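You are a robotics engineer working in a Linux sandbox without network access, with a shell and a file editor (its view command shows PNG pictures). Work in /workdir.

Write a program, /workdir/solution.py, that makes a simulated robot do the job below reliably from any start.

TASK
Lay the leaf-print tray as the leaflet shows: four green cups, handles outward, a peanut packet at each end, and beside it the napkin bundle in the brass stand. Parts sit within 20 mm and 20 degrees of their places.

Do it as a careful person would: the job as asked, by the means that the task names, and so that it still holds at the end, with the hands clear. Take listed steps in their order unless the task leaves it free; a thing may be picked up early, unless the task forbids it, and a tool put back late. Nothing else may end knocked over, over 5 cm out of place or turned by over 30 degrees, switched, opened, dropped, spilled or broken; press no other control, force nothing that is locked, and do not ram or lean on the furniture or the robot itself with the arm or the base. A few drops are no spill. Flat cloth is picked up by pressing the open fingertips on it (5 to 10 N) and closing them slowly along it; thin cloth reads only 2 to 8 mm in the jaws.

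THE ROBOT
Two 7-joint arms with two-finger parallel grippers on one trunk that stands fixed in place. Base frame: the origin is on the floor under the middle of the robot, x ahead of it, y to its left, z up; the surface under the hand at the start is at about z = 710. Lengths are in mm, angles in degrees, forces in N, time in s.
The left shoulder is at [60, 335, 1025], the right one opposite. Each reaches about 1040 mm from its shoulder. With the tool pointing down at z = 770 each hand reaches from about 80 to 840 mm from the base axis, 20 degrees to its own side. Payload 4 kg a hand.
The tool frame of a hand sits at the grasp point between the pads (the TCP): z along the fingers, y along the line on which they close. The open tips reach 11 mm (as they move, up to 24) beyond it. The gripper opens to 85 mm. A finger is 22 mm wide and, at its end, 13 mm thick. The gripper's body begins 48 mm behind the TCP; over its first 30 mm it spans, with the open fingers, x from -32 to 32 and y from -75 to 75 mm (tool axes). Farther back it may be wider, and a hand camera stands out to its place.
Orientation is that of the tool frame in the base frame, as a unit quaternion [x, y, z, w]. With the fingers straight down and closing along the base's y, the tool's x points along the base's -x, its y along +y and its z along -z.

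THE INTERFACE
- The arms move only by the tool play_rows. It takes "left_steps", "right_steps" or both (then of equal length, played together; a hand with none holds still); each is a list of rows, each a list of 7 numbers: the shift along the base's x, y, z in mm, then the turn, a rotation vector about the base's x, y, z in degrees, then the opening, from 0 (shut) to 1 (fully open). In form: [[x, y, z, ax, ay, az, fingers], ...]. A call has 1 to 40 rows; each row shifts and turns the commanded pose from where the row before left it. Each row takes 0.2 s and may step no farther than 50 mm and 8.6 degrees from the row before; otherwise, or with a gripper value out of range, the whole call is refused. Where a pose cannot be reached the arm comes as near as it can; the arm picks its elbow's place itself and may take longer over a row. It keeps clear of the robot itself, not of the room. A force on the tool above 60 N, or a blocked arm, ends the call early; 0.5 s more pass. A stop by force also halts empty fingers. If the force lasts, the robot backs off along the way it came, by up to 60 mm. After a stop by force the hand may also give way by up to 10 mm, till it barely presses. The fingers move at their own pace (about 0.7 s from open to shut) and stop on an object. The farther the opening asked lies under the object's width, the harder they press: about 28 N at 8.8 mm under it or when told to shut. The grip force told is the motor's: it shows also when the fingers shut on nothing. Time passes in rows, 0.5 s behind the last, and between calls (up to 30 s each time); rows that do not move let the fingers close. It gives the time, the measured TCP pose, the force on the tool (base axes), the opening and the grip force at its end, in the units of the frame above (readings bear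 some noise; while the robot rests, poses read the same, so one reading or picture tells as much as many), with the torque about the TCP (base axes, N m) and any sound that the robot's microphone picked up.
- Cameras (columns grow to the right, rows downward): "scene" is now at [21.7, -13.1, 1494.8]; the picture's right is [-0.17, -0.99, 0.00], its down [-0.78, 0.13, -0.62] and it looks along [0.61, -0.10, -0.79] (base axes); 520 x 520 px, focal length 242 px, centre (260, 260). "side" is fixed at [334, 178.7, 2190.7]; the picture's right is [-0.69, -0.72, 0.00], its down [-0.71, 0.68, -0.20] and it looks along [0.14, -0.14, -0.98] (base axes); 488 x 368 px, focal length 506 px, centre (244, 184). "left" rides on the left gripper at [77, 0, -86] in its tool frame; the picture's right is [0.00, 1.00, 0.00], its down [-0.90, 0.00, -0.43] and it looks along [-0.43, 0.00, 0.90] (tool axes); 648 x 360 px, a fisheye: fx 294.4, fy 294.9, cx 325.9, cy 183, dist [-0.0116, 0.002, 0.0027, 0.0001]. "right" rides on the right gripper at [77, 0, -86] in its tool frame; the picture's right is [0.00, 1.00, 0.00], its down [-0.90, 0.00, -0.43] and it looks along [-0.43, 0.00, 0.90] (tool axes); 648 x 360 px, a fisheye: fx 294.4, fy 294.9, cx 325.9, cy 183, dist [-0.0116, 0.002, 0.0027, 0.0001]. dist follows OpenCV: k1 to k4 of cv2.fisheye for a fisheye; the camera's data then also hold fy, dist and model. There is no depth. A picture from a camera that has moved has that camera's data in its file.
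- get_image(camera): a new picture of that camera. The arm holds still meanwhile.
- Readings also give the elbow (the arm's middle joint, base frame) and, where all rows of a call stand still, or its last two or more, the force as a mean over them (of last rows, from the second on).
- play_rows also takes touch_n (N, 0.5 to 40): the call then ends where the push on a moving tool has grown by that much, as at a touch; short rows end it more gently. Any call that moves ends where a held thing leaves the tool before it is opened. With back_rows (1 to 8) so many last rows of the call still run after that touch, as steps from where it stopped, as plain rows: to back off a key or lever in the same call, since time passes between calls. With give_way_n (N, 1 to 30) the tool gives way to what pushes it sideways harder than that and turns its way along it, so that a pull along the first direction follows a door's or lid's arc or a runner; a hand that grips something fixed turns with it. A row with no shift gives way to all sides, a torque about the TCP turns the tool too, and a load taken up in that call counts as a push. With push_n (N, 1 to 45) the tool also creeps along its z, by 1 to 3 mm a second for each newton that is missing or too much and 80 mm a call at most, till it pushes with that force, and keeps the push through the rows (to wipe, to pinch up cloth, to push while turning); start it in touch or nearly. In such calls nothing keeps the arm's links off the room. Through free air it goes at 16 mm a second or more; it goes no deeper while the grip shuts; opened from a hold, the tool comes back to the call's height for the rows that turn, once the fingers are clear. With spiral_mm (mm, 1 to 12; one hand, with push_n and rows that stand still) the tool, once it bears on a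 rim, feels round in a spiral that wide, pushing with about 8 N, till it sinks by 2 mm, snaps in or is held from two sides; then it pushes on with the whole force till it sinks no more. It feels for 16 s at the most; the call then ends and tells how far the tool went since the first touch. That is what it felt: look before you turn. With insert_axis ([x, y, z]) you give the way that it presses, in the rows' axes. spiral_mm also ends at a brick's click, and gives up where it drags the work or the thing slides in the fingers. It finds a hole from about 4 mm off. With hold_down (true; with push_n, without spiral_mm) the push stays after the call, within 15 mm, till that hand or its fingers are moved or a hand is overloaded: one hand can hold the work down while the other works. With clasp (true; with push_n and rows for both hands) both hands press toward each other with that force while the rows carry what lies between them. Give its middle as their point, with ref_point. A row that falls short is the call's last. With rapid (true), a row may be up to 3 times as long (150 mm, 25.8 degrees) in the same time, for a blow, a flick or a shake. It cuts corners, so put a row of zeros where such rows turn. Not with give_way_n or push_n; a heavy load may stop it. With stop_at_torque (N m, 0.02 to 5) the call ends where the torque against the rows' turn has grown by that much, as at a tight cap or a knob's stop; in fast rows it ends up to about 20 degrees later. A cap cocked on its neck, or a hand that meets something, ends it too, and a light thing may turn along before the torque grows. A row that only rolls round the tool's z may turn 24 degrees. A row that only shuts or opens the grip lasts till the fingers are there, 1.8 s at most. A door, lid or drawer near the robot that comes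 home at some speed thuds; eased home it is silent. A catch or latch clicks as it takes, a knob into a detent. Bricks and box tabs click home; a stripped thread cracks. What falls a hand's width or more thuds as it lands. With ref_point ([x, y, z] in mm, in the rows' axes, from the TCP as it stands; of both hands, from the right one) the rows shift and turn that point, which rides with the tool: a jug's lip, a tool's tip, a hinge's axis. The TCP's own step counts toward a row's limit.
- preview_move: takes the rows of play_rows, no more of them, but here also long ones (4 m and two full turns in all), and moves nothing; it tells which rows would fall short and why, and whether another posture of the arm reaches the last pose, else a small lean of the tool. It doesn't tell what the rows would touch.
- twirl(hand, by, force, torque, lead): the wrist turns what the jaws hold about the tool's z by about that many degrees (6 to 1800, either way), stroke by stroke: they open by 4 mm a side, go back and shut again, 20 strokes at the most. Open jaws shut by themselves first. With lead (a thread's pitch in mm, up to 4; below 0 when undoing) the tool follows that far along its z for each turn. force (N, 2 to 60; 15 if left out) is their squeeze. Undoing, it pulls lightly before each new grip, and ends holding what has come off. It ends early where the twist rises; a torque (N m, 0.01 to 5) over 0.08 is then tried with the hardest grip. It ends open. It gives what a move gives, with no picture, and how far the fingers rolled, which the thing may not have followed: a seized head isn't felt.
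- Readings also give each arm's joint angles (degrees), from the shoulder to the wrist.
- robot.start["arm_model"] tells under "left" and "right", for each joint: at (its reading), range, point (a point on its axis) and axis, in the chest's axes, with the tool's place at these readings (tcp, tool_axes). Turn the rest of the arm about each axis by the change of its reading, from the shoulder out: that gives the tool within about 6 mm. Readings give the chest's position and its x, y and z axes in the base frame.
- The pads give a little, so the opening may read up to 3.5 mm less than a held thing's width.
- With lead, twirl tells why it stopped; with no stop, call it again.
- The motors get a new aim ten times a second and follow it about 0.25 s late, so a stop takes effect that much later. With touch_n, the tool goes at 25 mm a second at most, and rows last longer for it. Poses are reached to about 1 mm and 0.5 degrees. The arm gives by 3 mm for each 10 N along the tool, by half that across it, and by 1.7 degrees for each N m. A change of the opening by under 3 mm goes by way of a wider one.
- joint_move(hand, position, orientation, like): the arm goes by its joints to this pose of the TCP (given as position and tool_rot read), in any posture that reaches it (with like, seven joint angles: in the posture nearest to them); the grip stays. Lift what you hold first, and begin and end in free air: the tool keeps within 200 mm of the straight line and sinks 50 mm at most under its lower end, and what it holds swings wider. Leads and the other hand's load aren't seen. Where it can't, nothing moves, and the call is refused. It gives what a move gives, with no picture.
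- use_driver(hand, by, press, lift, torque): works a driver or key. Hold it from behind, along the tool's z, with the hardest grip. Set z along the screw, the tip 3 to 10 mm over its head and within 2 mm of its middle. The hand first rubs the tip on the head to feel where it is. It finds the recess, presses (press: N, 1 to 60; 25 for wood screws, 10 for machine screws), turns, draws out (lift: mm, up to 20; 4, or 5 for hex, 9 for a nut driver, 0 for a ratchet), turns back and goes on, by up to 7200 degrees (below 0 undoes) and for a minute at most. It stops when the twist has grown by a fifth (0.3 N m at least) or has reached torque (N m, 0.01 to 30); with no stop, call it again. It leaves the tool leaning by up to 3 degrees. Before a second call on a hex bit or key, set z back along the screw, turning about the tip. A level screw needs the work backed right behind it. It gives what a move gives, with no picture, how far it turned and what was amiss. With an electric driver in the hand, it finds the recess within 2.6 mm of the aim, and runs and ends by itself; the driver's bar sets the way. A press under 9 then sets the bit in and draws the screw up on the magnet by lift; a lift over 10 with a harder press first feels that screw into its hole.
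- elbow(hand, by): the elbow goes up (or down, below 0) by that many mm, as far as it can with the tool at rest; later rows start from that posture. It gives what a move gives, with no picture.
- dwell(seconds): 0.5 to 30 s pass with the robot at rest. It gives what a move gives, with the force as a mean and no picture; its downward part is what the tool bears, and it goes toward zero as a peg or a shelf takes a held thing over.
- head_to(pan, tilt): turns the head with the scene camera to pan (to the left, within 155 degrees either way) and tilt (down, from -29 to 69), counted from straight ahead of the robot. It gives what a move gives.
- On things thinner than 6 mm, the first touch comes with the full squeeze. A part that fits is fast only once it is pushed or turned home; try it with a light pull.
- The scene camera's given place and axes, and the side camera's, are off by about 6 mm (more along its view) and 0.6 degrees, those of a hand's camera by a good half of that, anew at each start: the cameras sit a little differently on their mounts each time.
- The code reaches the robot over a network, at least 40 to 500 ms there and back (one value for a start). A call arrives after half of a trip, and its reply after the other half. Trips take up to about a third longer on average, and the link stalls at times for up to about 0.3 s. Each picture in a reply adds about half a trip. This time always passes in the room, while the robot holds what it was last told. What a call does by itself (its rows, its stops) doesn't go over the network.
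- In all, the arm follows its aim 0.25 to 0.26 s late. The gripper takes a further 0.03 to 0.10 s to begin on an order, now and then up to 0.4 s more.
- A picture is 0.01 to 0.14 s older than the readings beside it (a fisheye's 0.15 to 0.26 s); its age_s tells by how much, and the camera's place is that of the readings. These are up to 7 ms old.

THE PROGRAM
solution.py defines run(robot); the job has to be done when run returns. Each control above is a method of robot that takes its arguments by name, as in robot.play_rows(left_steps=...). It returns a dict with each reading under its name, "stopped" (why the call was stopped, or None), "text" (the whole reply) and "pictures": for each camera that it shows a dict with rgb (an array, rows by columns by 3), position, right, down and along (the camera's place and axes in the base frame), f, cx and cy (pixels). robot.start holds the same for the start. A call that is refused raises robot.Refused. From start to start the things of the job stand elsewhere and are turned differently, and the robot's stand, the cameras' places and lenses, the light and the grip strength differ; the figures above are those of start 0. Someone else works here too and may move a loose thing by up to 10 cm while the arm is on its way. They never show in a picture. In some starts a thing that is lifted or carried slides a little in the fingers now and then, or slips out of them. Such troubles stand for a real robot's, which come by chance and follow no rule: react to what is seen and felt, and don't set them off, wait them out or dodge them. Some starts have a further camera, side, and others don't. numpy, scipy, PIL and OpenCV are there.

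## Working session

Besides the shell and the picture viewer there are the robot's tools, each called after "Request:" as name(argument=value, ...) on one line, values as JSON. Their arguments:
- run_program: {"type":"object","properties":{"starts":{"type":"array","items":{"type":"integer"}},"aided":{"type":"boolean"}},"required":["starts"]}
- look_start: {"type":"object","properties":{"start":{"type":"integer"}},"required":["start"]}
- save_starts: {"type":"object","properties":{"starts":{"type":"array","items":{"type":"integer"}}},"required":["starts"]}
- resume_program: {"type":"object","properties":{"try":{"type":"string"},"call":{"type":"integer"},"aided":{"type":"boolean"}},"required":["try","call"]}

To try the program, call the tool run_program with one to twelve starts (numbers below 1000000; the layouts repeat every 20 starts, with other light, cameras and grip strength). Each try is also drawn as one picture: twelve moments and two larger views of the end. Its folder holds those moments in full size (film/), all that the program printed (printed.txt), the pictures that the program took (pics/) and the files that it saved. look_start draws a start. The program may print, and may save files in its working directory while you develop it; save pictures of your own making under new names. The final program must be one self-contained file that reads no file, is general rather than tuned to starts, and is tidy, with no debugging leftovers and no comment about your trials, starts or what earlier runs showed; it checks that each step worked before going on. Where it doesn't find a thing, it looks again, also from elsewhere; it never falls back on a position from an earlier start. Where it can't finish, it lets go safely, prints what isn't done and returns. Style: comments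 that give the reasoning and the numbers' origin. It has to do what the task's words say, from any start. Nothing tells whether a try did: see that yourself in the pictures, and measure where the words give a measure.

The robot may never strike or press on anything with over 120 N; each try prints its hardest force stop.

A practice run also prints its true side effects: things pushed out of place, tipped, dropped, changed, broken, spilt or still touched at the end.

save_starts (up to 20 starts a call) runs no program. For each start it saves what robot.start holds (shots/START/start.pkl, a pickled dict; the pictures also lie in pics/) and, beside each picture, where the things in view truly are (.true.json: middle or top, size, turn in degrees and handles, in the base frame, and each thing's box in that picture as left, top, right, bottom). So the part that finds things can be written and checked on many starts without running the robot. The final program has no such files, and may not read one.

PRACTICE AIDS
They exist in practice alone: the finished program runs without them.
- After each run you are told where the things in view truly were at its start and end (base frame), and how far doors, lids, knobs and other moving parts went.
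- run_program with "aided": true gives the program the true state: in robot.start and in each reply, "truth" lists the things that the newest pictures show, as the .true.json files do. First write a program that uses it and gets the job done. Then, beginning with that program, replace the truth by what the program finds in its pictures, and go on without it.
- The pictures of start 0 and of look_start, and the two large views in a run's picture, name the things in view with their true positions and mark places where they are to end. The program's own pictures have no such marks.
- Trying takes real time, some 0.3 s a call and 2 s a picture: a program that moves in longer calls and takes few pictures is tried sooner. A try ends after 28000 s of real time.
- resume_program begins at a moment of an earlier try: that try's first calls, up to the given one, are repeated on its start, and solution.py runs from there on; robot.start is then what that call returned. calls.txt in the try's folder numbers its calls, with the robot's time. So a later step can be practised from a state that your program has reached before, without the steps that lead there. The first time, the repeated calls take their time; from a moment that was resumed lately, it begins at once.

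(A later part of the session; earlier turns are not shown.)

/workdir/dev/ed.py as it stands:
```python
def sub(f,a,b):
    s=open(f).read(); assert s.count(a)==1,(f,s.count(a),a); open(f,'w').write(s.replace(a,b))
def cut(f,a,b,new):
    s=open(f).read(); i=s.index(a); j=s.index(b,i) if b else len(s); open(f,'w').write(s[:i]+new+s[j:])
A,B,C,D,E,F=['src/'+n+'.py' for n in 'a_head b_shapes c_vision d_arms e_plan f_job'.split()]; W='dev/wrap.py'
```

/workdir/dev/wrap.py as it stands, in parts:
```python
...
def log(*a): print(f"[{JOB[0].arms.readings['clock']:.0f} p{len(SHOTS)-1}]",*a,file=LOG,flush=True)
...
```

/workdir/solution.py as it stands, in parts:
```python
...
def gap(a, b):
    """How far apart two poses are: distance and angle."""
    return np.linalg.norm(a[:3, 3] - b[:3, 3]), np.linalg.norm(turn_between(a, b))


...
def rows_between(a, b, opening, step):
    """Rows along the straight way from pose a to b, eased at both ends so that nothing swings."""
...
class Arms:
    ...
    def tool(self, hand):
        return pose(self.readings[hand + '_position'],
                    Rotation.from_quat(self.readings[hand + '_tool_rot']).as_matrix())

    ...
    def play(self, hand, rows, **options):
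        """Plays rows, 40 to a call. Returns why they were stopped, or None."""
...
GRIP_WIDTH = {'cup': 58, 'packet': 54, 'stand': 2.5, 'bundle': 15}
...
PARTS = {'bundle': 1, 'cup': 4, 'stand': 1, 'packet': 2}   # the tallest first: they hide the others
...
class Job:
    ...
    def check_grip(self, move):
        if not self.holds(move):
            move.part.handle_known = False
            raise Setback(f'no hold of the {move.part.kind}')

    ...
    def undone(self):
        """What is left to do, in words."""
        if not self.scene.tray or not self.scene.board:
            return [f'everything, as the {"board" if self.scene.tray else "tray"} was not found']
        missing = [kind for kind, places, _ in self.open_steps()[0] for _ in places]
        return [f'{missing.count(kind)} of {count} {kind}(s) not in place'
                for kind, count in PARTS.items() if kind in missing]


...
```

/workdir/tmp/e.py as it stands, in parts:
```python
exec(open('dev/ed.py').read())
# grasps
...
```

```bash
cd /workdir && cat > dev/x5.py <<'EOF'

# ---- experiment: lets parts go at random moments of the carry
MAXBAD,MAXCLOCK=14,2600
RNG=np.random.default_rng(int(time.time()*1000)%2**31); DROPS={'cup':3,'stand':2,'packet':3,'bundle':0}; PLAN=[None]
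import builtins
def print(*a):
    if a[0]!='Looking again:': builtins.print(*a)
_carry=Job.carry; _ml=Job.move_load
def carry(J,m):
    PLAN[0]=None
    if DROPS[m.part.kind] and RNG.random()<.6:
        w=[J.arms.tool(m.hand)]+J.planner.carry(m); tot=gap(w[0],w[1])[0]*2+sum(gap(a,b)[0] for a,b in zip(w[1:],w[2:]))
        PLAN[0]=RNG.uniform(0,tot)
    _carry(J,m)
def ml(J,m,target,step):
    if PLAN[0] is not None:
        rows=rows_between(J.arms.tool(m.hand),target,J.arms.opening[m.hand],step)
        for k,r in enumerate(rows):
            PLAN[0]-=np.linalg.norm(r[:3])*(2 if step==15 else 1)
            if PLAN[0]<0:
                o=(GRIP_WIDTH[m.part.kind]+7)/85; rows=rows[:k]+[r[:6]+[o] for r in rows[k:k+3]]+[[0.]*6+[o]]*3
                J.arms.play(m.hand,rows); J.arms.opening[m.hand]=o*85; J.arms.holding=False; DROPS[m.part.kind]-=1; PLAN[0]=None
                log('   DROP',m.part.kind,(J.arms.tool(m.hand)@np.linalg.inv(m.grasp))[:3,3]); J.check_grip(m)
    _ml(J,m,target,step)
Job.carry=carry; Job.move_load=ml
EOF
cat src/*.py dev/wrap.py dev/x5.py > solution.py
```

```text
(no output)
```

Request:
run_program(starts=[200,203,205,208,209,213,214,217], aided=true)

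```text
start 200: the program ran to its end; ended at 67 s after 26 calls; force stops 0; side effects: none; picture: runs/026_start200/film.png
truly, at the start (base frame, mm): green cup middle [574.0, -223.0, 750.0], turned 170.0 degrees; green cup middle [522.0, -380.0, 750.0], turned 36.0 degrees; green cup middle [406.0, -209.0, 750.0], turned -31.0 degrees; green cup middle [402.0, -393.0, 749.0], turned 31.0 degrees; peanut packet middle [451.0, 132.0, 728.0], turned 147.0 degrees; peanut packet middle [475.0, 23.0, 728.0], turned -92.0 degrees; brass napkin stand middle [475.0, -47.0, 752.0], turned 0.0 degrees; napkin bundle middle [475.0, -105.0, 770.0], turned 0.0 degrees; teaspoon middle [700.0, -525.0, 717.0], turned 5.0 degrees; teaspoon middle [705.0, -575.0, 717.0], turned -4.0 degrees; snack board middle [475.0, -120.0, 727.0], turned -90.0 degrees; placemat middle [757.0, -175.0, 710.0]; leaf-print serving tray middle [762.0, -172.0, 719.0], turned -89.0 degrees; coaster middle [790.0, -680.0, 713.0], turned -80.0 degrees
truly, at the end (base frame, mm): green cup middle [574.0, -223.0, 750.0], turned 170.0 degrees; green cup middle [522.0, -380.0, 750.0], turned 36.0 degrees; green cup middle [406.0, -209.0, 750.0], turned -31.0 degrees; green cup middle [402.0, -393.0, 749.0], turned 31.0 degrees; peanut packet middle [451.0, 132.0, 728.0], turned 147.0 degrees; peanut packet middle [475.0, 23.0, 728.0], turned -92.0 degrees; brass napkin stand middle [475.0, -47.0, 752.0], turned 0.0 degrees; napkin bundle middle [475.0, -105.0, 770.0], turned 0.0 degrees; paper napkin middle [677.0, 611.0, 742.0]; paper napkin middle [682.0, 602.0, 743.0]; paper napkin middle [681.0, 614.0, 743.0]; zip bag middle [690.0, 613.0, 739.0]; snack packet middle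 [712.0, 527.0, 743.0], turned 89.0 degrees; napkin holder middle [672.0, 654.0, 727.0], turned 39.0 degrees; snack packet middle [712.0, 526.0, 724.0], turned 90.0 degrees
if not self.recognise(views) or thorough else []
                                     ~~~~~~~~~~~~~~^^^^^^^
  File "solution.py", line 1682, in new
    fn(self,out,time.process_time()-t0,*a); return out
    ~~^^^^^^^^^^^^^^^^^^^^^^^^^^^^^^^^^^^^
  File "solution.py", line 1685, in _rec
    log('recognise',out,f'{dt:.0f}s',J.mount_error)
    ~~~^^^^^^^^^^^^^^^^^^^^^^^^^^^^^^^^^^^^^^^^^^^^
  File "solution.py", line 1646, in log
    def log(*a): print(f"[{JOB[0].arms.readings['clock']:.0f} p{len(SHOTS)-1}]",*a,file=LOG,flush=True)
                 ~~~~~^^^^^^^^^^^^^^^^^^^^^^^^^^^^^^^^^^^^^^^^^^^^^^^^^^^^^^^^^^^^^^^^^^^^^^^^^^^^^^^^^
TypeError: print() got an unexpected keyword argument 'file'

Stopped by an error: TypeError("print() got an unexpected keyword argument 'file'")
Not done: 1 of 1 bundle(s) not in place; 4 of 4 cup(s) not in place; 1 of 1 stand(s) not in place; 2 of 2 packet(s) not in place
clock 66.9 pics 8

start 203: the program ran to its end; ended at 70 s after 26 calls; force stops 0; side effects: none; picture: runs/026_start203/film.png
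truly, at the start (base frame, mm): green cup middle [626.0, -181.0, 750.0], turned 33.0 degrees; green cup middle [573.0, -406.0, 744.0], turned -119.0 degrees; green cup middle [458.0, -222.0, 750.0], turned 178.0 degrees; green cup middle [453.0, -355.0, 750.0], turned -138.0 degrees; peanut packet middle [525.0, 107.0, 728.0], turned -87.0 degrees; peanut packet middle [525.0, 23.0, 728.0], turned -92.0 degrees; brass napkin stand middle [525.0, -47.0, 752.0], turned 0.0 degrees; napkin bundle middle [525.0, -105.0, 770.0], turned 0.0 degrees; snack board middle [525.0, -120.0, 727.0], turned -90.0 degrees; placemat middle [808.0, -175.0, 710.0]; leaf-print serving tray middle [812.0, -172.0, 719.0], turned -88.0 degrees; teaspoon middle [750.0, -525.0, 717.0], turned 5.0 degrees; leaflet middle [894.0, 228.0, 830.0], turned -91.0 degrees; teaspoon middle [755.0, -575.0, 717.0], turned -4.0 degrees
truly, at the end (base frame, mm): green cup middle [626.0, -181.0, 750.0], turned 33.0 degrees; green cup middle [573.0, -406.0, 744.0], turned -119.0 degrees; green cup middle [458.0, -222.0, 750.0], turned 178.0 degrees; green cup middle [453.0, -355.0, 750.0], turned -138.0 degrees; peanut packet middle [525.0, 107.0, 728.0], turned -87.0 degrees; peanut packet middle [525.0, 23.0, 728.0], turned -92.0 degrees; brass napkin stand middle [525.0, -47.0, 752.0], turned 0.0 degrees; napkin bundle middle [525.0, -105.0, 770.0], turned 0.0 degrees
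if not self.recognise(views) or thorough else []
                                     ~~~~~~~~~~~~~~^^^^^^^
  File "solution.py", line 1682, in new
    fn(self,out,time.process_time()-t0,*a); return out
    ~~^^^^^^^^^^^^^^^^^^^^^^^^^^^^^^^^^^^^
  File "solution.py", line 1685, in _rec
    log('recognise',out,f'{dt:.0f}s',J.mount_error)
    ~~~^^^^^^^^^^^^^^^^^^^^^^^^^^^^^^^^^^^^^^^^^^^^
  File "solution.py", line 1646, in log
    def log(*a): print(f"[{JOB[0].arms.readings['clock']:.0f} p{len(SHOTS)-1}]",*a,file=LOG,flush=True)
                 ~~~~~^^^^^^^^^^^^^^^^^^^^^^^^^^^^^^^^^^^^^^^^^^^^^^^^^^^^^^^^^^^^^^^^^^^^^^^^^^^^^^^^^
TypeError: print() got an unexpected keyword argument 'file'

Stopped by an error: TypeError("print() got an unexpected keyword argument 'file'")
Not done: 1 of 1 bundle(s) not in place; 4 of 4 cup(s) not in place; 1 of 1 stand(s) not in place; 2 of 2 packet(s) not in place
clock 69.9 pics 8

start 205: the program ran to its end; ended at 78 s after 26 calls; force stops 0; side effects: none; picture: runs/026_start205/film.png
truly, at the start (base frame, mm): green cup middle [710.0, -105.0, 750.0], turned 113.0 degrees; green cup middle [707.0, -275.0, 750.0], turned -74.0 degrees; green cup middle [511.0, -92.0, 746.0], turned -95.0 degrees; green cup middle [558.0, -278.0, 749.0], turned 135.0 degrees; peanut packet middle [653.0, 254.0, 728.0], turned 85.0 degrees; peanut packet middle [625.0, 136.0, 728.0], turned -92.0 degrees; brass napkin stand middle [625.0, 66.0, 752.0], turned 0.0 degrees; napkin bundle middle [624.0, 8.0, 770.0], turned 0.0 degrees; snack board middle [624.0, -7.0, 727.0], turned -90.0 degrees; teaspoon middle [850.0, -425.0, 717.0], turned 5.0 degrees; leaflet middle [980.0, 322.0, 830.0], turned -90.0 degrees
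truly, at the end (base frame, mm): green cup middle [710.0, -105.0, 750.0], turned 113.0 degrees; green cup middle [707.0, -275.0, 750.0], turned -74.0 degrees; green cup middle [511.0, -92.0, 746.0], turned -95.0 degrees; green cup middle [558.0, -278.0, 749.0], turned 135.0 degrees; peanut packet middle [653.0, 254.0, 728.0], turned 85.0 degrees; peanut packet middle [625.0, 136.0, 728.0], turned -92.0 degrees; brass napkin stand middle [625.0, 66.0, 752.0], turned 0.0 degrees; napkin bundle middle [624.0, 8.0, 770.0], turned 0.0 degrees
if not self.recognise(views) or thorough else []
                                     ~~~~~~~~~~~~~~^^^^^^^
  File "solution.py", line 1682, in new
    fn(self,out,time.process_time()-t0,*a); return out
    ~~^^^^^^^^^^^^^^^^^^^^^^^^^^^^^^^^^^^^
  File "solution.py", line 1685, in _rec
    log('recognise',out,f'{dt:.0f}s',J.mount_error)
    ~~~^^^^^^^^^^^^^^^^^^^^^^^^^^^^^^^^^^^^^^^^^^^^
  File "solution.py", line 1646, in log
    def log(*a): print(f"[{JOB[0].arms.readings['clock']:.0f} p{len(SHOTS)-1}]",*a,file=LOG,flush=True)
                 ~~~~~^^^^^^^^^^^^^^^^^^^^^^^^^^^^^^^^^^^^^^^^^^^^^^^^^^^^^^^^^^^^^^^^^^^^^^^^^^^^^^^^^
TypeError: print() got an unexpected keyword argument 'file'

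Stopped by an error: TypeError("print() got an unexpected keyword argument 'file'")
Not done: 1 of 1 bundle(s) not in place; 4 of 4 cup(s) not in place; 1 of 1 stand(s) not in place; 2 of 2 packet(s) not in place
clock 78.3 pics 8

start 208: the program ran to its end; ended at 74 s after 26 calls; force stops 0; side effects: none; picture: runs/026_start208/film.png
truly, at the start (base frame, mm): green cup middle [639.0, -136.0, 750.0], turned 130.0 degrees; green cup middle [672.0, -256.0, 748.0], turned 171.0 degrees; green cup middle [464.0, -132.0, 748.0], turned -52.0 degrees; green cup middle [490.0, -321.0, 747.0], turned 153.0 degrees; peanut packet middle [577.0, 200.0, 728.0], turned -103.0 degrees; peanut packet middle [571.0, 102.0, 728.0], turned -93.0 degrees; brass napkin stand middle [570.0, 32.0, 752.0], turned -1.0 degrees; napkin bundle middle [570.0, -26.0, 770.0], turned -1.0 degrees; snack board middle [569.0, -41.0, 727.0], turned -91.0 degrees; placemat middle [858.0, -124.0, 710.0]; leaf-print serving tray middle [862.0, -122.0, 720.0], turned -88.0 degrees; teaspoon middle [800.0, -475.0, 717.0], turned 5.0 degrees
truly, at the end (base frame, mm): green cup middle [639.0, -136.0, 750.0], turned 130.0 degrees; green cup middle [672.0, -256.0, 748.0], turned 171.0 degrees; green cup middle [464.0, -132.0, 748.0], turned -52.0 degrees; green cup middle [490.0, -321.0, 747.0], turned 153.0 degrees; peanut packet middle [577.0, 200.0, 728.0], turned -103.0 degrees; peanut packet middle [571.0, 102.0, 728.0], turned -93.0 degrees; brass napkin stand middle [570.0, 32.0, 752.0], turned -1.0 degrees; napkin bundle middle [570.0, -26.0, 770.0], turned -1.0 degrees
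if not self.recognise(views) or thorough else []
                                     ~~~~~~~~~~~~~~^^^^^^^
  File "solution.py", line 1682, in new
    fn(self,out,time.process_time()-t0,*a); return out
    ~~^^^^^^^^^^^^^^^^^^^^^^^^^^^^^^^^^^^^
  File "solution.py", line 1685, in _rec
    log('recognise',out,f'{dt:.0f}s',J.mount_error)
    ~~~^^^^^^^^^^^^^^^^^^^^^^^^^^^^^^^^^^^^^^^^^^^^
  File "solution.py", line 1646, in log
    def log(*a): print(f"[{JOB[0].arms.readings['clock']:.0f} p{len(SHOTS)-1}]",*a,file=LOG,flush=True)
                 ~~~~~^^^^^^^^^^^^^^^^^^^^^^^^^^^^^^^^^^^^^^^^^^^^^^^^^^^^^^^^^^^^^^^^^^^^^^^^^^^^^^^^^
TypeError: print() got an unexpected keyword argument 'file'

Stopped by an error: TypeError("print() got an unexpected keyword argument 'file'")
Not done: 1 of 1 bundle(s) not in place; 4 of 4 cup(s) not in place; 1 of 1 stand(s) not in place; 2 of 2 packet(s) not in place
clock 74.0 pics 8

start 209: the program ran to its end; ended at 73 s after 26 calls; force stops 0; side effects: none; picture: runs/026_start209/film.png
truly, at the start (base frame, mm): green cup middle [481.0, -142.0, 750.0], turned 125.0 degrees; green cup middle [450.0, -296.0, 746.0], turned -12.0 degrees; green cup middle [337.0, -92.0, 750.0], turned 31.0 degrees; green cup middle [352.0, -255.0, 750.0], turned 102.0 degrees; peanut packet middle [507.0, 246.0, 728.0], turned -58.0 degrees; peanut packet middle [411.0, 132.0, 728.0], turned -93.0 degrees; brass napkin stand middle [410.0, 62.0, 752.0], turned -1.0 degrees; napkin bundle middle [408.0, 4.0, 770.0], turned -1.0 degrees; leaflet middle [780.0, 322.0, 830.0], turned -90.0 degrees; snack board middle [408.0, -11.0, 727.0], turned -91.0 degrees; teaspoon middle [650.0, -425.0, 717.0], turned 5.0 degrees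; placemat middle [708.0, -74.0, 710.0]; leaf-print serving tray middle [712.0, -72.0, 720.0], turned -88.0 degrees; teaspoon middle [655.0, -475.0, 717.0], turned -4.0 degrees; snack packet middle [661.0, 627.0, 743.0], turned 89.0 degrees; snack packet middle [661.0, 626.0, 724.0], turned 90.0 degrees
truly, at the end (base frame, mm): green cup middle [481.0, -142.0, 750.0], turned 125.0 degrees; green cup middle [450.0, -296.0, 746.0], turned -12.0 degrees; green cup middle [337.0, -92.0, 750.0], turned 31.0 degrees; green cup middle [352.0, -255.0, 750.0], turned 102.0 degrees; peanut packet middle [507.0, 246.0, 728.0], turned -58.0 degrees; peanut packet middle [411.0, 132.0, 728.0], turned -93.0 degrees; brass napkin stand middle [410.0, 62.0, 752.0], turned -1.0 degrees; napkin bundle middle [408.0, 4.0, 770.0], turned -1.0 degrees; snack packet middle [661.0, 627.0, 743.0], turned 89.0 degrees; paper napkin middle [632.0, 702.0, 743.0]; paper napkin middle [630.0, 706.0, 741.0]; paper napkin middle [627.0, 711.0, 742.0]; paper napkin middle [631.0, 714.0, 743.0]; snack packet middle [661.0, 626.0, 724.0], turned 90.0 degrees; teaspoon middle [655.0, -475.0, 717.0], turned -4.0 degrees; zip bag middle [640.0, 713.0, 739.0]
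if not self.recognise(views) or thorough else []
                                     ~~~~~~~~~~~~~~^^^^^^^
  File "solution.py", line 1682, in new
    fn(self,out,time.process_time()-t0,*a); return out
    ~~^^^^^^^^^^^^^^^^^^^^^^^^^^^^^^^^^^^^
  File "solution.py", line 1685, in _rec
    log('recognise',out,f'{dt:.0f}s',J.mount_error)
    ~~~^^^^^^^^^^^^^^^^^^^^^^^^^^^^^^^^^^^^^^^^^^^^
  File "solution.py", line 1646, in log
    def log(*a): print(f"[{JOB[0].arms.readings['clock']:.0f} p{len(SHOTS)-1}]",*a,file=LOG,flush=True)
                 ~~~~~^^^^^^^^^^^^^^^^^^^^^^^^^^^^^^^^^^^^^^^^^^^^^^^^^^^^^^^^^^^^^^^^^^^^^^^^^^^^^^^^^
TypeError: print() got an unexpected keyword argument 'file'

Stopped by an error: TypeError("print() got an unexpected keyword argument 'file'")
Not done: 1 of 1 bundle(s) not in place; 4 of 4 cup(s) not in place; 1 of 1 stand(s) not in place; 2 of 2 packet(s) not in place
clock 72.7 pics 8

start 213: the program ran to its end; ended at 73 s after 26 calls; force stops 0; side effects: none; picture: runs/026_start213/film.png
truly, at the start (base frame, mm): green cup middle [697.0, -63.0, 750.0], turned 37.0 degrees; green cup middle [711.0, -160.0, 750.0], turned 5.0 degrees; green cup middle [549.0, -72.0, 750.0], turned -66.0 degrees; green cup middle [508.0, -230.0, 744.0], turned -170.0 degrees; peanut packet middle [645.0, 295.0, 724.0], turned -162.0 degrees; peanut packet middle [615.0, 156.0, 728.0], turned -90.0 degrees; brass napkin stand middle [617.0, 86.0, 752.0], turned 2.0 degrees; napkin bundle middle [618.0, 29.0, 770.0], turned 2.0 degrees; snack board middle [619.0, 14.0, 727.0], turned -88.0 degrees
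truly, at the end (base frame, mm): green cup middle [697.0, -63.0, 750.0], turned 37.0 degrees; green cup middle [711.0, -160.0, 750.0], turned 5.0 degrees; green cup middle [549.0, -72.0, 750.0], turned -66.0 degrees; green cup middle [508.0, -230.0, 744.0], turned -170.0 degrees; peanut packet middle [645.0, 295.0, 724.0], turned -162.0 degrees; peanut packet middle [615.0, 156.0, 728.0], turned -90.0 degrees; brass napkin stand middle [617.0, 86.0, 752.0], turned 2.0 degrees; napkin bundle middle [618.0, 29.0, 770.0], turned 2.0 degrees
if not self.recognise(views) or thorough else []
                                     ~~~~~~~~~~~~~~^^^^^^^
  File "solution.py", line 1682, in new
    fn(self,out,time.process_time()-t0,*a); return out
    ~~^^^^^^^^^^^^^^^^^^^^^^^^^^^^^^^^^^^^
  File "solution.py", line 1685, in _rec
    log('recognise',out,f'{dt:.0f}s',J.mount_error)
    ~~~^^^^^^^^^^^^^^^^^^^^^^^^^^^^^^^^^^^^^^^^^^^^
  File "solution.py", line 1646, in log
    def log(*a): print(f"[{JOB[0].arms.readings['clock']:.0f} p{len(SHOTS)-1}]",*a,file=LOG,flush=True)
                 ~~~~~^^^^^^^^^^^^^^^^^^^^^^^^^^^^^^^^^^^^^^^^^^^^^^^^^^^^^^^^^^^^^^^^^^^^^^^^^^^^^^^^^
TypeError: print() got an unexpected keyword argument 'file'

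Stopped by an error: TypeError("print() got an unexpected keyword argument 'file'")
Not done: 1 of 1 bundle(s) not in place; 4 of 4 cup(s) not in place; 1 of 1 stand(s) not in place; 2 of 2 packet(s) not in place
clock 72.9 pics 8

start 214: the program ran to its end; ended at 67 s after 26 calls; force stops 0; side effects: none; picture: runs/026_start214/film.png
truly, at the start (base frame, mm): green cup middle [680.0, -129.0, 748.0], turned 135.0 degrees; green cup middle [668.0, -333.0, 750.0], turned -46.0 degrees; green cup middle [508.0, -131.0, 750.0], turned -132.0 degrees; green cup middle [487.0, -289.0, 750.0], turned -93.0 degrees; peanut packet middle [662.0, 211.0, 723.0], turned -80.0 degrees; peanut packet middle [645.0, 83.0, 728.0], turned -93.0 degrees; brass napkin stand middle [575.0, 3.0, 752.0], turned 0.0 degrees; napkin bundle middle [575.0, -55.0, 770.0], turned 0.0 degrees; snack board middle [575.0, -70.0, 727.0], turned -90.0 degrees; teaspoon middle [800.0, -475.0, 717.0], turned 5.0 degrees; placemat middle [857.0, -125.0, 710.0]; leaf-print serving tray middle [862.0, -122.0, 720.0], turned -89.0 degrees; teaspoon middle [805.0, -525.0, 717.0], turned -4.0 degrees
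truly, at the end (base frame, mm): green cup middle [680.0, -129.0, 748.0], turned 135.0 degrees; green cup middle [668.0, -333.0, 750.0], turned -46.0 degrees; green cup middle [508.0, -131.0, 750.0], turned -132.0 degrees; green cup middle [487.0, -289.0, 750.0], turned -93.0 degrees; peanut packet middle [662.0, 211.0, 723.0], turned -80.0 degrees; peanut packet middle [645.0, 83.0, 728.0], turned -93.0 degrees; brass napkin stand middle [575.0, 3.0, 752.0], turned 0.0 degrees; napkin bundle middle [575.0, -55.0, 770.0], turned 0.0 degrees
if not self.recognise(views) or thorough else []
                                     ~~~~~~~~~~~~~~^^^^^^^
  File "solution.py", line 1682, in new
    fn(self,out,time.process_time()-t0,*a); return out
    ~~^^^^^^^^^^^^^^^^^^^^^^^^^^^^^^^^^^^^
  File "solution.py", line 1685, in _rec
    log('recognise',out,f'{dt:.0f}s',J.mount_error)
    ~~~^^^^^^^^^^^^^^^^^^^^^^^^^^^^^^^^^^^^^^^^^^^^
  File "solution.py", line 1646, in log
    def log(*a): print(f"[{JOB[0].arms.readings['clock']:.0f} p{len(SHOTS)-1}]",*a,file=LOG,flush=True)
                 ~~~~~^^^^^^^^^^^^^^^^^^^^^^^^^^^^^^^^^^^^^^^^^^^^^^^^^^^^^^^^^^^^^^^^^^^^^^^^^^^^^^^^^
TypeError: print() got an unexpected keyword argument 'file'

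Stopped by an error: TypeError("print() got an unexpected keyword argument 'file'")
Not done: 1 of 1 bundle(s) not in place; 4 of 4 cup(s) not in place; 1 of 1 stand(s) not in place; 2 of 2 packet(s) not in place
clock 66.8 pics 8

start 217: the program ran to its end; ended at 71 s after 26 calls; force stops 0; side effects: none; picture: runs/026_start217/film.png
truly, at the start (base frame, mm): green cup middle [679.0, -97.0, 748.0], turned 166.0 degrees; green cup middle [662.0, -182.0, 750.0], turned 5.0 degrees; green cup middle [464.0, -70.0, 748.0], turned -50.0 degrees; green cup middle [489.0, -288.0, 747.0], turned 162.0 degrees; peanut packet middle [622.0, 212.0, 728.0], turned 87.0 degrees; peanut packet middle [586.0, 128.0, 728.0], turned -96.0 degrees; brass napkin stand middle [581.0, 58.0, 752.0], turned -4.0 degrees; napkin bundle middle [577.0, 0.0, 770.0], turned -4.0 degrees; snack board middle [576.0, -15.0, 727.0], turned -94.0 degrees; placemat middle [858.0, -74.0, 710.0]; leaf-print serving tray middle [862.0, -72.0, 720.0], turned -88.0 degrees
truly, at the end (base frame, mm): green cup middle [679.0, -97.0, 748.0], turned 166.0 degrees; green cup middle [662.0, -182.0, 750.0], turned 5.0 degrees; green cup middle [464.0, -70.0, 748.0], turned -50.0 degrees; green cup middle [489.0, -288.0, 747.0], turned 162.0 degrees; peanut packet middle [622.0, 212.0, 728.0], turned 87.0 degrees; peanut packet middle [586.0, 128.0, 728.0], turned -96.0 degrees; brass napkin stand middle [581.0, 58.0, 752.0], turned -4.0 degrees; napkin bundle middle [577.0, 0.0, 770.0], turned -4.0 degrees
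if not self.recognise(views) or thorough else []
                                     ~~~~~~~~~~~~~~^^^^^^^
  File "solution.py", line 1682, in new
    fn(self,out,time.process_time()-t0,*a); return out
    ~~^^^^^^^^^^^^^^^^^^^^^^^^^^^^^^^^^^^^
  File "solution.py", line 1685, in _rec
    log('recognise',out,f'{dt:.0f}s',J.mount_error)
    ~~~^^^^^^^^^^^^^^^^^^^^^^^^^^^^^^^^^^^^^^^^^^^^
  File "solution.py", line 1646, in log
    def log(*a): print(f"[{JOB[0].arms.readings['clock']:.0f} p{len(SHOTS)-1}]",*a,file=LOG,flush=True)
                 ~~~~~^^^^^^^^^^^^^^^^^^^^^^^^^^^^^^^^^^^^^^^^^^^^^^^^^^^^^^^^^^^^^^^^^^^^^^^^^^^^^^^^^
TypeError: print() got an unexpected keyword argument 'file'

Stopped by an error: TypeError("print() got an unexpected keyword argument 'file'")
Not done: 1 of 1 bundle(s) not in place; 4 of 4 cup(s) not in place; 1 of 1 stand(s) not in place; 2 of 2 packet(s) not in place
clock 71.1 pics 8
```

```bash
cd /workdir && python3 - <<'EOF'
exec(open('dev/ed.py').read())
cut('dev/x5.py',"import builtins","_carry=Job.carry","")
sub(F,"""        return [f'{missing.count(kind)} of {count} {kind}(s) not in place'
                for kind, count in PARTS.items() if kind in missing]""","""        return [f'{missing.count(kind)} of {PARTS[kind]} {kind}(s) not in place'
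                for kind in dict.fromkeys(missing)]""")
EOF
cat src/*.py dev/wrap.py dev/x5.py > solution.py; tail -22 solution.py | head -8
```

```text
# ---- experiment: lets parts go at random moments of the carry
MAXBAD,MAXCLOCK=14,2600
RNG=np.random.default_rng(int(time.time()*1000)%2**31); DROPS={'cup':3,'stand':2,'packet':3,'bundle':0}; PLAN=[None]
_carry=Job.carry; _ml=Job.move_load
def carry(J,m):
    PLAN[0]=None
    if DROPS[m.part.kind] and RNG.random()<.6:
```

Request:
run_program(starts=[200,203,205,208,209,213,214,217], aided=true)

```text
start 200: the program ran to its end; ended at 1081 s after 453 calls; force stops 0; side effects: none; picture: runs/027_start200/film.png
truly, at the start (base frame, mm): green cup middle [574.0, -223.0, 750.0], turned 170.0 degrees; green cup middle [522.0, -380.0, 750.0], turned 36.0 degrees; green cup middle [406.0, -209.0, 750.0], turned -31.0 degrees; green cup middle [402.0, -393.0, 749.0], turned 31.0 degrees; peanut packet middle [451.0, 132.0, 728.0], turned 147.0 degrees; peanut packet middle [475.0, 23.0, 728.0], turned -92.0 degrees; brass napkin stand middle [475.0, -47.0, 752.0], turned 0.0 degrees; napkin bundle middle [475.0, -105.0, 770.0], turned 0.0 degrees; teaspoon middle [700.0, -525.0, 717.0], turned 5.0 degrees; teaspoon middle [705.0, -575.0, 717.0], turned -4.0 degrees; snack board middle [475.0, -120.0, 727.0], turned -90.0 degrees; placemat middle [757.0, -175.0, 710.0]; leaf-print serving tray middle [762.0, -172.0, 719.0], turned -89.0 degrees; coaster middle [790.0, -680.0, 713.0], turned -80.0 degrees
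truly, at the end (base frame, mm): green cup middle [710.0, -131.0, 746.0], turned -180.0 degrees; green cup middle [811.0, -126.0, 746.0], turned 4.0 degrees; green cup middle [714.0, -210.0, 746.0], turned -176.0 degrees; green cup middle [817.0, -208.0, 746.0], turned 0.0 degrees; peanut packet middle [767.0, -54.0, 724.0], turned -89.0 degrees; peanut packet middle [762.0, -284.0, 724.0], turned -88.0 degrees; brass napkin stand middle [765.0, -434.0, 744.0], turned 1.0 degrees; napkin bundle middle [766.0, -435.0, 766.0], turned 1.0 degrees; paper napkin middle [677.0, 611.0, 742.0]; paper napkin middle [682.0, 602.0, 743.0]; paper napkin middle [681.0, 614.0, 743.0]; zip bag middle [690.0, 613.0, 739.0]; snack packet middle [712.0, 527.0, 743.0], turned 89.0 degrees; napkin holder middle [672.0, 654.0, 727.0], turned 39.0 degrees; snack packet middle [712.0, 526.0, 724.0], turned 90.0 degrees
Looking again: no hold of the cup
Looking again: no hold of the cup
Looking again: no hold of the cup
Looking again: no hold of the stand
Looking again: no hold of the packet
Looking again: no hold of the packet
Looking again: no hold of the packet
The tray is laid.
clock 1081.0 pics 103

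start 203: the program ran to its end; ended at 727 s after 310 calls; force stops 0; side effects: none; picture: runs/027_start203/film.png
truly, at the start (base frame, mm): green cup middle [626.0, -181.0, 750.0], turned 33.0 degrees; green cup middle [573.0, -406.0, 744.0], turned -119.0 degrees; green cup middle [458.0, -222.0, 750.0], turned 178.0 degrees; green cup middle [453.0, -355.0, 750.0], turned -138.0 degrees; peanut packet middle [525.0, 107.0, 728.0], turned -87.0 degrees; peanut packet middle [525.0, 23.0, 728.0], turned -92.0 degrees; brass napkin stand middle [525.0, -47.0, 752.0], turned 0.0 degrees; napkin bundle middle [525.0, -105.0, 770.0], turned 0.0 degrees; snack board middle [525.0, -120.0, 727.0], turned -90.0 degrees; placemat middle [808.0, -175.0, 710.0]; leaf-print serving tray middle [812.0, -172.0, 719.0], turned -88.0 degrees; teaspoon middle [750.0, -525.0, 717.0], turned 5.0 degrees; leaflet middle [894.0, 228.0, 830.0], turned -91.0 degrees; teaspoon middle [755.0, -575.0, 717.0], turned -4.0 degrees
truly, at the end (base frame, mm): green cup middle [865.0, -207.0, 746.0], turned 4.0 degrees; green cup middle [863.0, -129.0, 746.0], turned 3.0 degrees; green cup middle [760.0, -133.0, 746.0], turned -179.0 degrees; green cup middle [761.0, -209.0, 746.0], turned 178.0 degrees; peanut packet middle [815.0, -285.0, 724.0], turned -88.0 degrees; peanut packet middle [811.0, -55.0, 724.0], turned -87.0 degrees; brass napkin stand middle [817.0, -435.0, 744.0], turned 1.0 degrees; napkin bundle middle [819.0, -435.0, 766.0], turned 1.0 degrees
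Looking again: no hold of the stand
Looking again: no hold of the packet
Looking again: no hold of the packet
The tray is laid.
clock 727.2 pics 70

start 205: the program ran to its end; ended at 1247 s after 452 calls; force stops 0; side effects: none; picture: runs/027_start205/film.png
truly, at the start (base frame, mm): green cup middle [710.0, -105.0, 750.0], turned 113.0 degrees; green cup middle [707.0, -275.0, 750.0], turned -74.0 degrees; green cup middle [511.0, -92.0, 746.0], turned -95.0 degrees; green cup middle [558.0, -278.0, 749.0], turned 135.0 degrees; peanut packet middle [653.0, 254.0, 728.0], turned 85.0 degrees; peanut packet middle [625.0, 136.0, 728.0], turned -92.0 degrees; brass napkin stand middle [625.0, 66.0, 752.0], turned 0.0 degrees; napkin bundle middle [624.0, 8.0, 770.0], turned 0.0 degrees; snack board middle [624.0, -7.0, 727.0], turned -90.0 degrees; teaspoon middle [850.0, -425.0, 717.0], turned 5.0 degrees; leaflet middle [980.0, 322.0, 830.0], turned -90.0 degrees
truly, at the end (base frame, mm): green cup middle [862.0, -111.0, 746.0], turned 180.0 degrees; green cup middle [965.0, -30.0, 746.0], turned 3.0 degrees; green cup middle [969.0, -102.0, 746.0], turned 1.0 degrees; green cup middle [863.0, -34.0, 746.0], turned -178.0 degrees; peanut packet middle [909.0, 42.0, 724.0], turned -89.0 degrees; peanut packet middle [919.0, -185.0, 724.0], turned -93.0 degrees; brass napkin stand middle [917.0, -335.0, 744.0], turned 1.0 degrees; napkin bundle middle [917.0, -336.0, 766.0], turned 1.0 degrees
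Looking again: no hold of the cup
Looking again: no hold of the cup
Looking again: no hold of the cup
Looking again: no hold of the packet
Looking again: no hold of the packet
Looking again: no hold of the packet
The tray is laid.
clock 1246.8 pics 105

start 208: the program ran to its end; ended at 1063 s after 418 calls; force stops 0; side effects: none; picture: runs/027_start208/film.png
truly, at the start (base frame, mm): green cup middle [639.0, -136.0, 750.0], turned 130.0 degrees; green cup middle [672.0, -256.0, 748.0], turned 171.0 degrees; green cup middle [464.0, -132.0, 748.0], turned -52.0 degrees; green cup middle [490.0, -321.0, 747.0], turned 153.0 degrees; peanut packet middle [577.0, 200.0, 728.0], turned -103.0 degrees; peanut packet middle [571.0, 102.0, 728.0], turned -93.0 degrees; brass napkin stand middle [570.0, 32.0, 752.0], turned -1.0 degrees; napkin bundle middle [570.0, -26.0, 770.0], turned -1.0 degrees; snack board middle [569.0, -41.0, 727.0], turned -91.0 degrees; placemat middle [858.0, -124.0, 710.0]; leaf-print serving tray middle [862.0, -122.0, 720.0], turned -88.0 degrees; teaspoon middle [800.0, -475.0, 717.0], turned 5.0 degrees
truly, at the end (base frame, mm): green cup middle [915.0, -160.0, 746.0], turned -1.0 degrees; green cup middle [811.0, -83.0, 746.0], turned -179.0 degrees; green cup middle [915.0, -78.0, 746.0], turned 2.0 degrees; green cup middle [808.0, -151.0, 746.0], turned 169.0 degrees; peanut packet middle [861.0, -7.0, 724.0], turned -87.0 degrees; peanut packet middle [863.0, -234.0, 724.0], turned -83.0 degrees; brass napkin stand middle [867.0, -385.0, 744.0], turned 1.0 degrees; napkin bundle middle [867.0, -385.0, 766.0], turned 2.0 degrees
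Looking again: no hold of the cup
Looking again: no hold of the cup
Looking again: no hold of the cup
Looking again: no hold of the packet
Looking again: no hold of the packet
The tray is laid.
clock 1062.8 pics 94

start 209: the program ran to its end; ended at 1102 s after 476 calls; force stops 0; side effects: none; picture: runs/027_start209/film.png
truly, at the start (base frame, mm): green cup middle [481.0, -142.0, 750.0], turned 125.0 degrees; green cup middle [450.0, -296.0, 746.0], turned -12.0 degrees; green cup middle [337.0, -92.0, 750.0], turned 31.0 degrees; green cup middle [352.0, -255.0, 750.0], turned 102.0 degrees; peanut packet middle [507.0, 246.0, 728.0], turned -58.0 degrees; peanut packet middle [411.0, 132.0, 728.0], turned -93.0 degrees; brass napkin stand middle [410.0, 62.0, 752.0], turned -1.0 degrees; napkin bundle middle [408.0, 4.0, 770.0], turned -1.0 degrees; leaflet middle [780.0, 322.0, 830.0], turned -90.0 degrees; snack board middle [408.0, -11.0, 727.0], turned -91.0 degrees; teaspoon middle [650.0, -425.0, 717.0], turned 5.0 degrees; placemat middle [708.0, -74.0, 710.0]; leaf-print serving tray middle [712.0, -72.0, 720.0], turned -88.0 degrees; teaspoon middle [655.0, -475.0, 717.0], turned -4.0 degrees; snack packet middle [661.0, 627.0, 743.0], turned 89.0 degrees; snack packet middle [661.0, 626.0, 724.0], turned 90.0 degrees
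truly, at the end (base frame, mm): green cup middle [763.0, -31.0, 746.0], turned 3.0 degrees; green cup middle [662.0, -111.0, 746.0], turned -178.0 degrees; green cup middle [662.0, -32.0, 746.0], turned 179.0 degrees; green cup middle [765.0, -109.0, 746.0], turned -1.0 degrees; peanut packet middle [712.0, 44.0, 724.0], turned -86.0 degrees; peanut packet middle [712.0, -186.0, 724.0], turned -89.0 degrees; brass napkin stand middle [718.0, -334.0, 744.0], turned 1.0 degrees; napkin bundle middle [717.0, -332.0, 766.0], turned 1.0 degrees; snack packet middle [661.0, 627.0, 743.0], turned 89.0 degrees; paper napkin middle [632.0, 702.0, 743.0]; paper napkin middle [627.0, 711.0, 742.0]; paper napkin middle [631.0, 714.0, 743.0]; snack packet middle [661.0, 626.0, 724.0], turned 90.0 degrees; teaspoon middle [655.0, -475.0, 717.0], turned -4.0 degrees; zip bag middle [640.0, 713.0, 739.0]; teaspoon middle [650.0, -425.0, 717.0], turned 5.0 degrees
Looking again: no hold of the cup
Looking again: no hold of the cup
Looking again: no hold of the cup
Looking again: no hold of the cup
Looking again: no hold of the packet
Looking again: no hold of the packet
Looking again: no hold of the packet
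The tray is laid.
clock 1101.9 pics 107

start 213: the program ran to its end; ended at 2246 s after 927 calls; force stops 0; side effects: none; picture: runs/027_start213/film.png
truly, at the start (base frame, mm): green cup middle [697.0, -63.0, 750.0], turned 37.0 degrees; green cup middle [711.0, -160.0, 750.0], turned 5.0 degrees; green cup middle [549.0, -72.0, 750.0], turned -66.0 degrees; green cup middle [508.0, -230.0, 744.0], turned -170.0 degrees; peanut packet middle [645.0, 295.0, 724.0], turned -162.0 degrees; peanut packet middle [615.0, 156.0, 728.0], turned -90.0 degrees; brass napkin stand middle [617.0, 86.0, 752.0], turned 2.0 degrees; napkin bundle middle [618.0, 29.0, 770.0], turned 2.0 degrees; snack board middle [619.0, 14.0, 727.0], turned -88.0 degrees
truly, at the end (base frame, mm): green cup middle [967.0, 24.0, 746.0], turned 0.0 degrees; green cup middle [969.0, -57.0, 746.0], turned 2.0 degrees; green cup middle [879.0, -61.0, 746.0], turned -180.0 degrees; green cup middle [873.0, 15.0, 746.0], turned -176.0 degrees; peanut packet middle [918.0, 91.0, 724.0], turned -92.0 degrees; peanut packet middle [921.0, -132.0, 724.0], turned -83.0 degrees; brass napkin stand middle [941.0, -281.0, 744.0], turned 3.0 degrees; napkin bundle middle [942.0, -280.0, 766.0], turned 3.0 degrees
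Looking again: no hold of the cup
Looking again: no hold of the cup
Looking again: no hold of the cup
Looking again: the cup has moved
Looking again: no hold of the cup
Looking again: no hold of the stand
Looking again: no hold of the stand
Looking again: no hold of the packet
Looking again: no hold of the packet
Looking again: no hold of the packet
Looking again: no hold of the stand
The tray is laid.
clock 2245.9 pics 221

start 214: the program ran to its end; ended at 1315 s after 423 calls; force stops 0; side effects: none; picture: runs/027_start214/film.png
truly, at the start (base frame, mm): green cup middle [680.0, -129.0, 748.0], turned 135.0 degrees; green cup middle [668.0, -333.0, 750.0], turned -46.0 degrees; green cup middle [508.0, -131.0, 750.0], turned -132.0 degrees; green cup middle [487.0, -289.0, 750.0], turned -93.0 degrees; peanut packet middle [662.0, 211.0, 723.0], turned -80.0 degrees; peanut packet middle [645.0, 83.0, 728.0], turned -93.0 degrees; brass napkin stand middle [575.0, 3.0, 752.0], turned 0.0 degrees; napkin bundle middle [575.0, -55.0, 770.0], turned 0.0 degrees; snack board middle [575.0, -70.0, 727.0], turned -90.0 degrees; teaspoon middle [800.0, -475.0, 717.0], turned 5.0 degrees; placemat middle [857.0, -125.0, 710.0]; leaf-print serving tray middle [862.0, -122.0, 720.0], turned -89.0 degrees; teaspoon middle [805.0, -525.0, 717.0], turned -4.0 degrees
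truly, at the end (base frame, mm): green cup middle [812.0, -81.0, 746.0], turned -173.0 degrees; green cup middle [835.0, -207.0, 736.0], turned -73.0 degrees; green cup middle [921.0, -148.0, 746.0], turned 3.0 degrees; green cup middle [911.0, -72.0, 746.0], turned 5.0 degrees; peanut packet middle [662.0, 212.0, 723.0], turned -80.0 degrees; peanut packet middle [853.0, 3.0, 724.0], turned -86.0 degrees; brass napkin stand middle [890.0, -377.0, 744.0], turned 6.0 degrees; napkin bundle middle [890.0, -377.0, 766.0], turned 6.0 degrees
Looking again: no hold of the cup
Looking again: no hold of the cup
Looking again: no hold of the cup
Not done: 1 of 4 cup(s) not in place; 1 of 2 packet(s) not in place
clock 1314.8 pics 111

start 217: the program ran to its end; ended at 2671 s after 911 calls; force stops 0; side effects: none; picture: runs/027_start217/film.png
truly, at the start (base frame, mm): green cup middle [679.0, -97.0, 748.0], turned 166.0 degrees; green cup middle [662.0, -182.0, 750.0], turned 5.0 degrees; green cup middle [464.0, -70.0, 748.0], turned -50.0 degrees; green cup middle [489.0, -288.0, 747.0], turned 162.0 degrees; peanut packet middle [622.0, 212.0, 728.0], turned 87.0 degrees; peanut packet middle [586.0, 128.0, 728.0], turned -96.0 degrees; brass napkin stand middle [581.0, 58.0, 752.0], turned -4.0 degrees; napkin bundle middle [577.0, 0.0, 770.0], turned -4.0 degrees; snack board middle [576.0, -15.0, 727.0], turned -94.0 degrees; placemat middle [858.0, -74.0, 710.0]; leaf-print serving tray middle [862.0, -72.0, 720.0], turned -88.0 degrees
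truly, at the end (base frame, mm): green cup middle [811.0, -34.0, 746.0], turned -178.0 degrees; green cup middle [920.0, -34.0, 746.0], turned -2.0 degrees; green cup middle [927.0, -104.0, 746.0], turned -6.0 degrees; green cup middle [814.0, -111.0, 746.0], turned 178.0 degrees; peanut packet middle [867.0, -183.0, 724.0], turned -90.0 degrees; peanut packet middle [859.0, 41.0, 724.0], turned -91.0 degrees; brass napkin stand middle [867.0, -335.0, 744.0], turned 1.0 degrees; napkin bundle middle [867.0, -335.0, 766.0], turned 1.0 degrees
Looking again: no hold of the cup
Looking again: no hold of the cup
Looking again: no hold of the cup
Looking again: no hold of the stand
Looking again: no hold of the stand
Looking again: no hold of the packet
Looking again: no hold of the packet
Looking again: no hold of the packet
Looking again: no hold of the packet
Looking again: no hold of the packet
Looking again: no hold of the packet
Not done: 1 of 4 cup(s) not in place
clock 2670.9 pics 244
```

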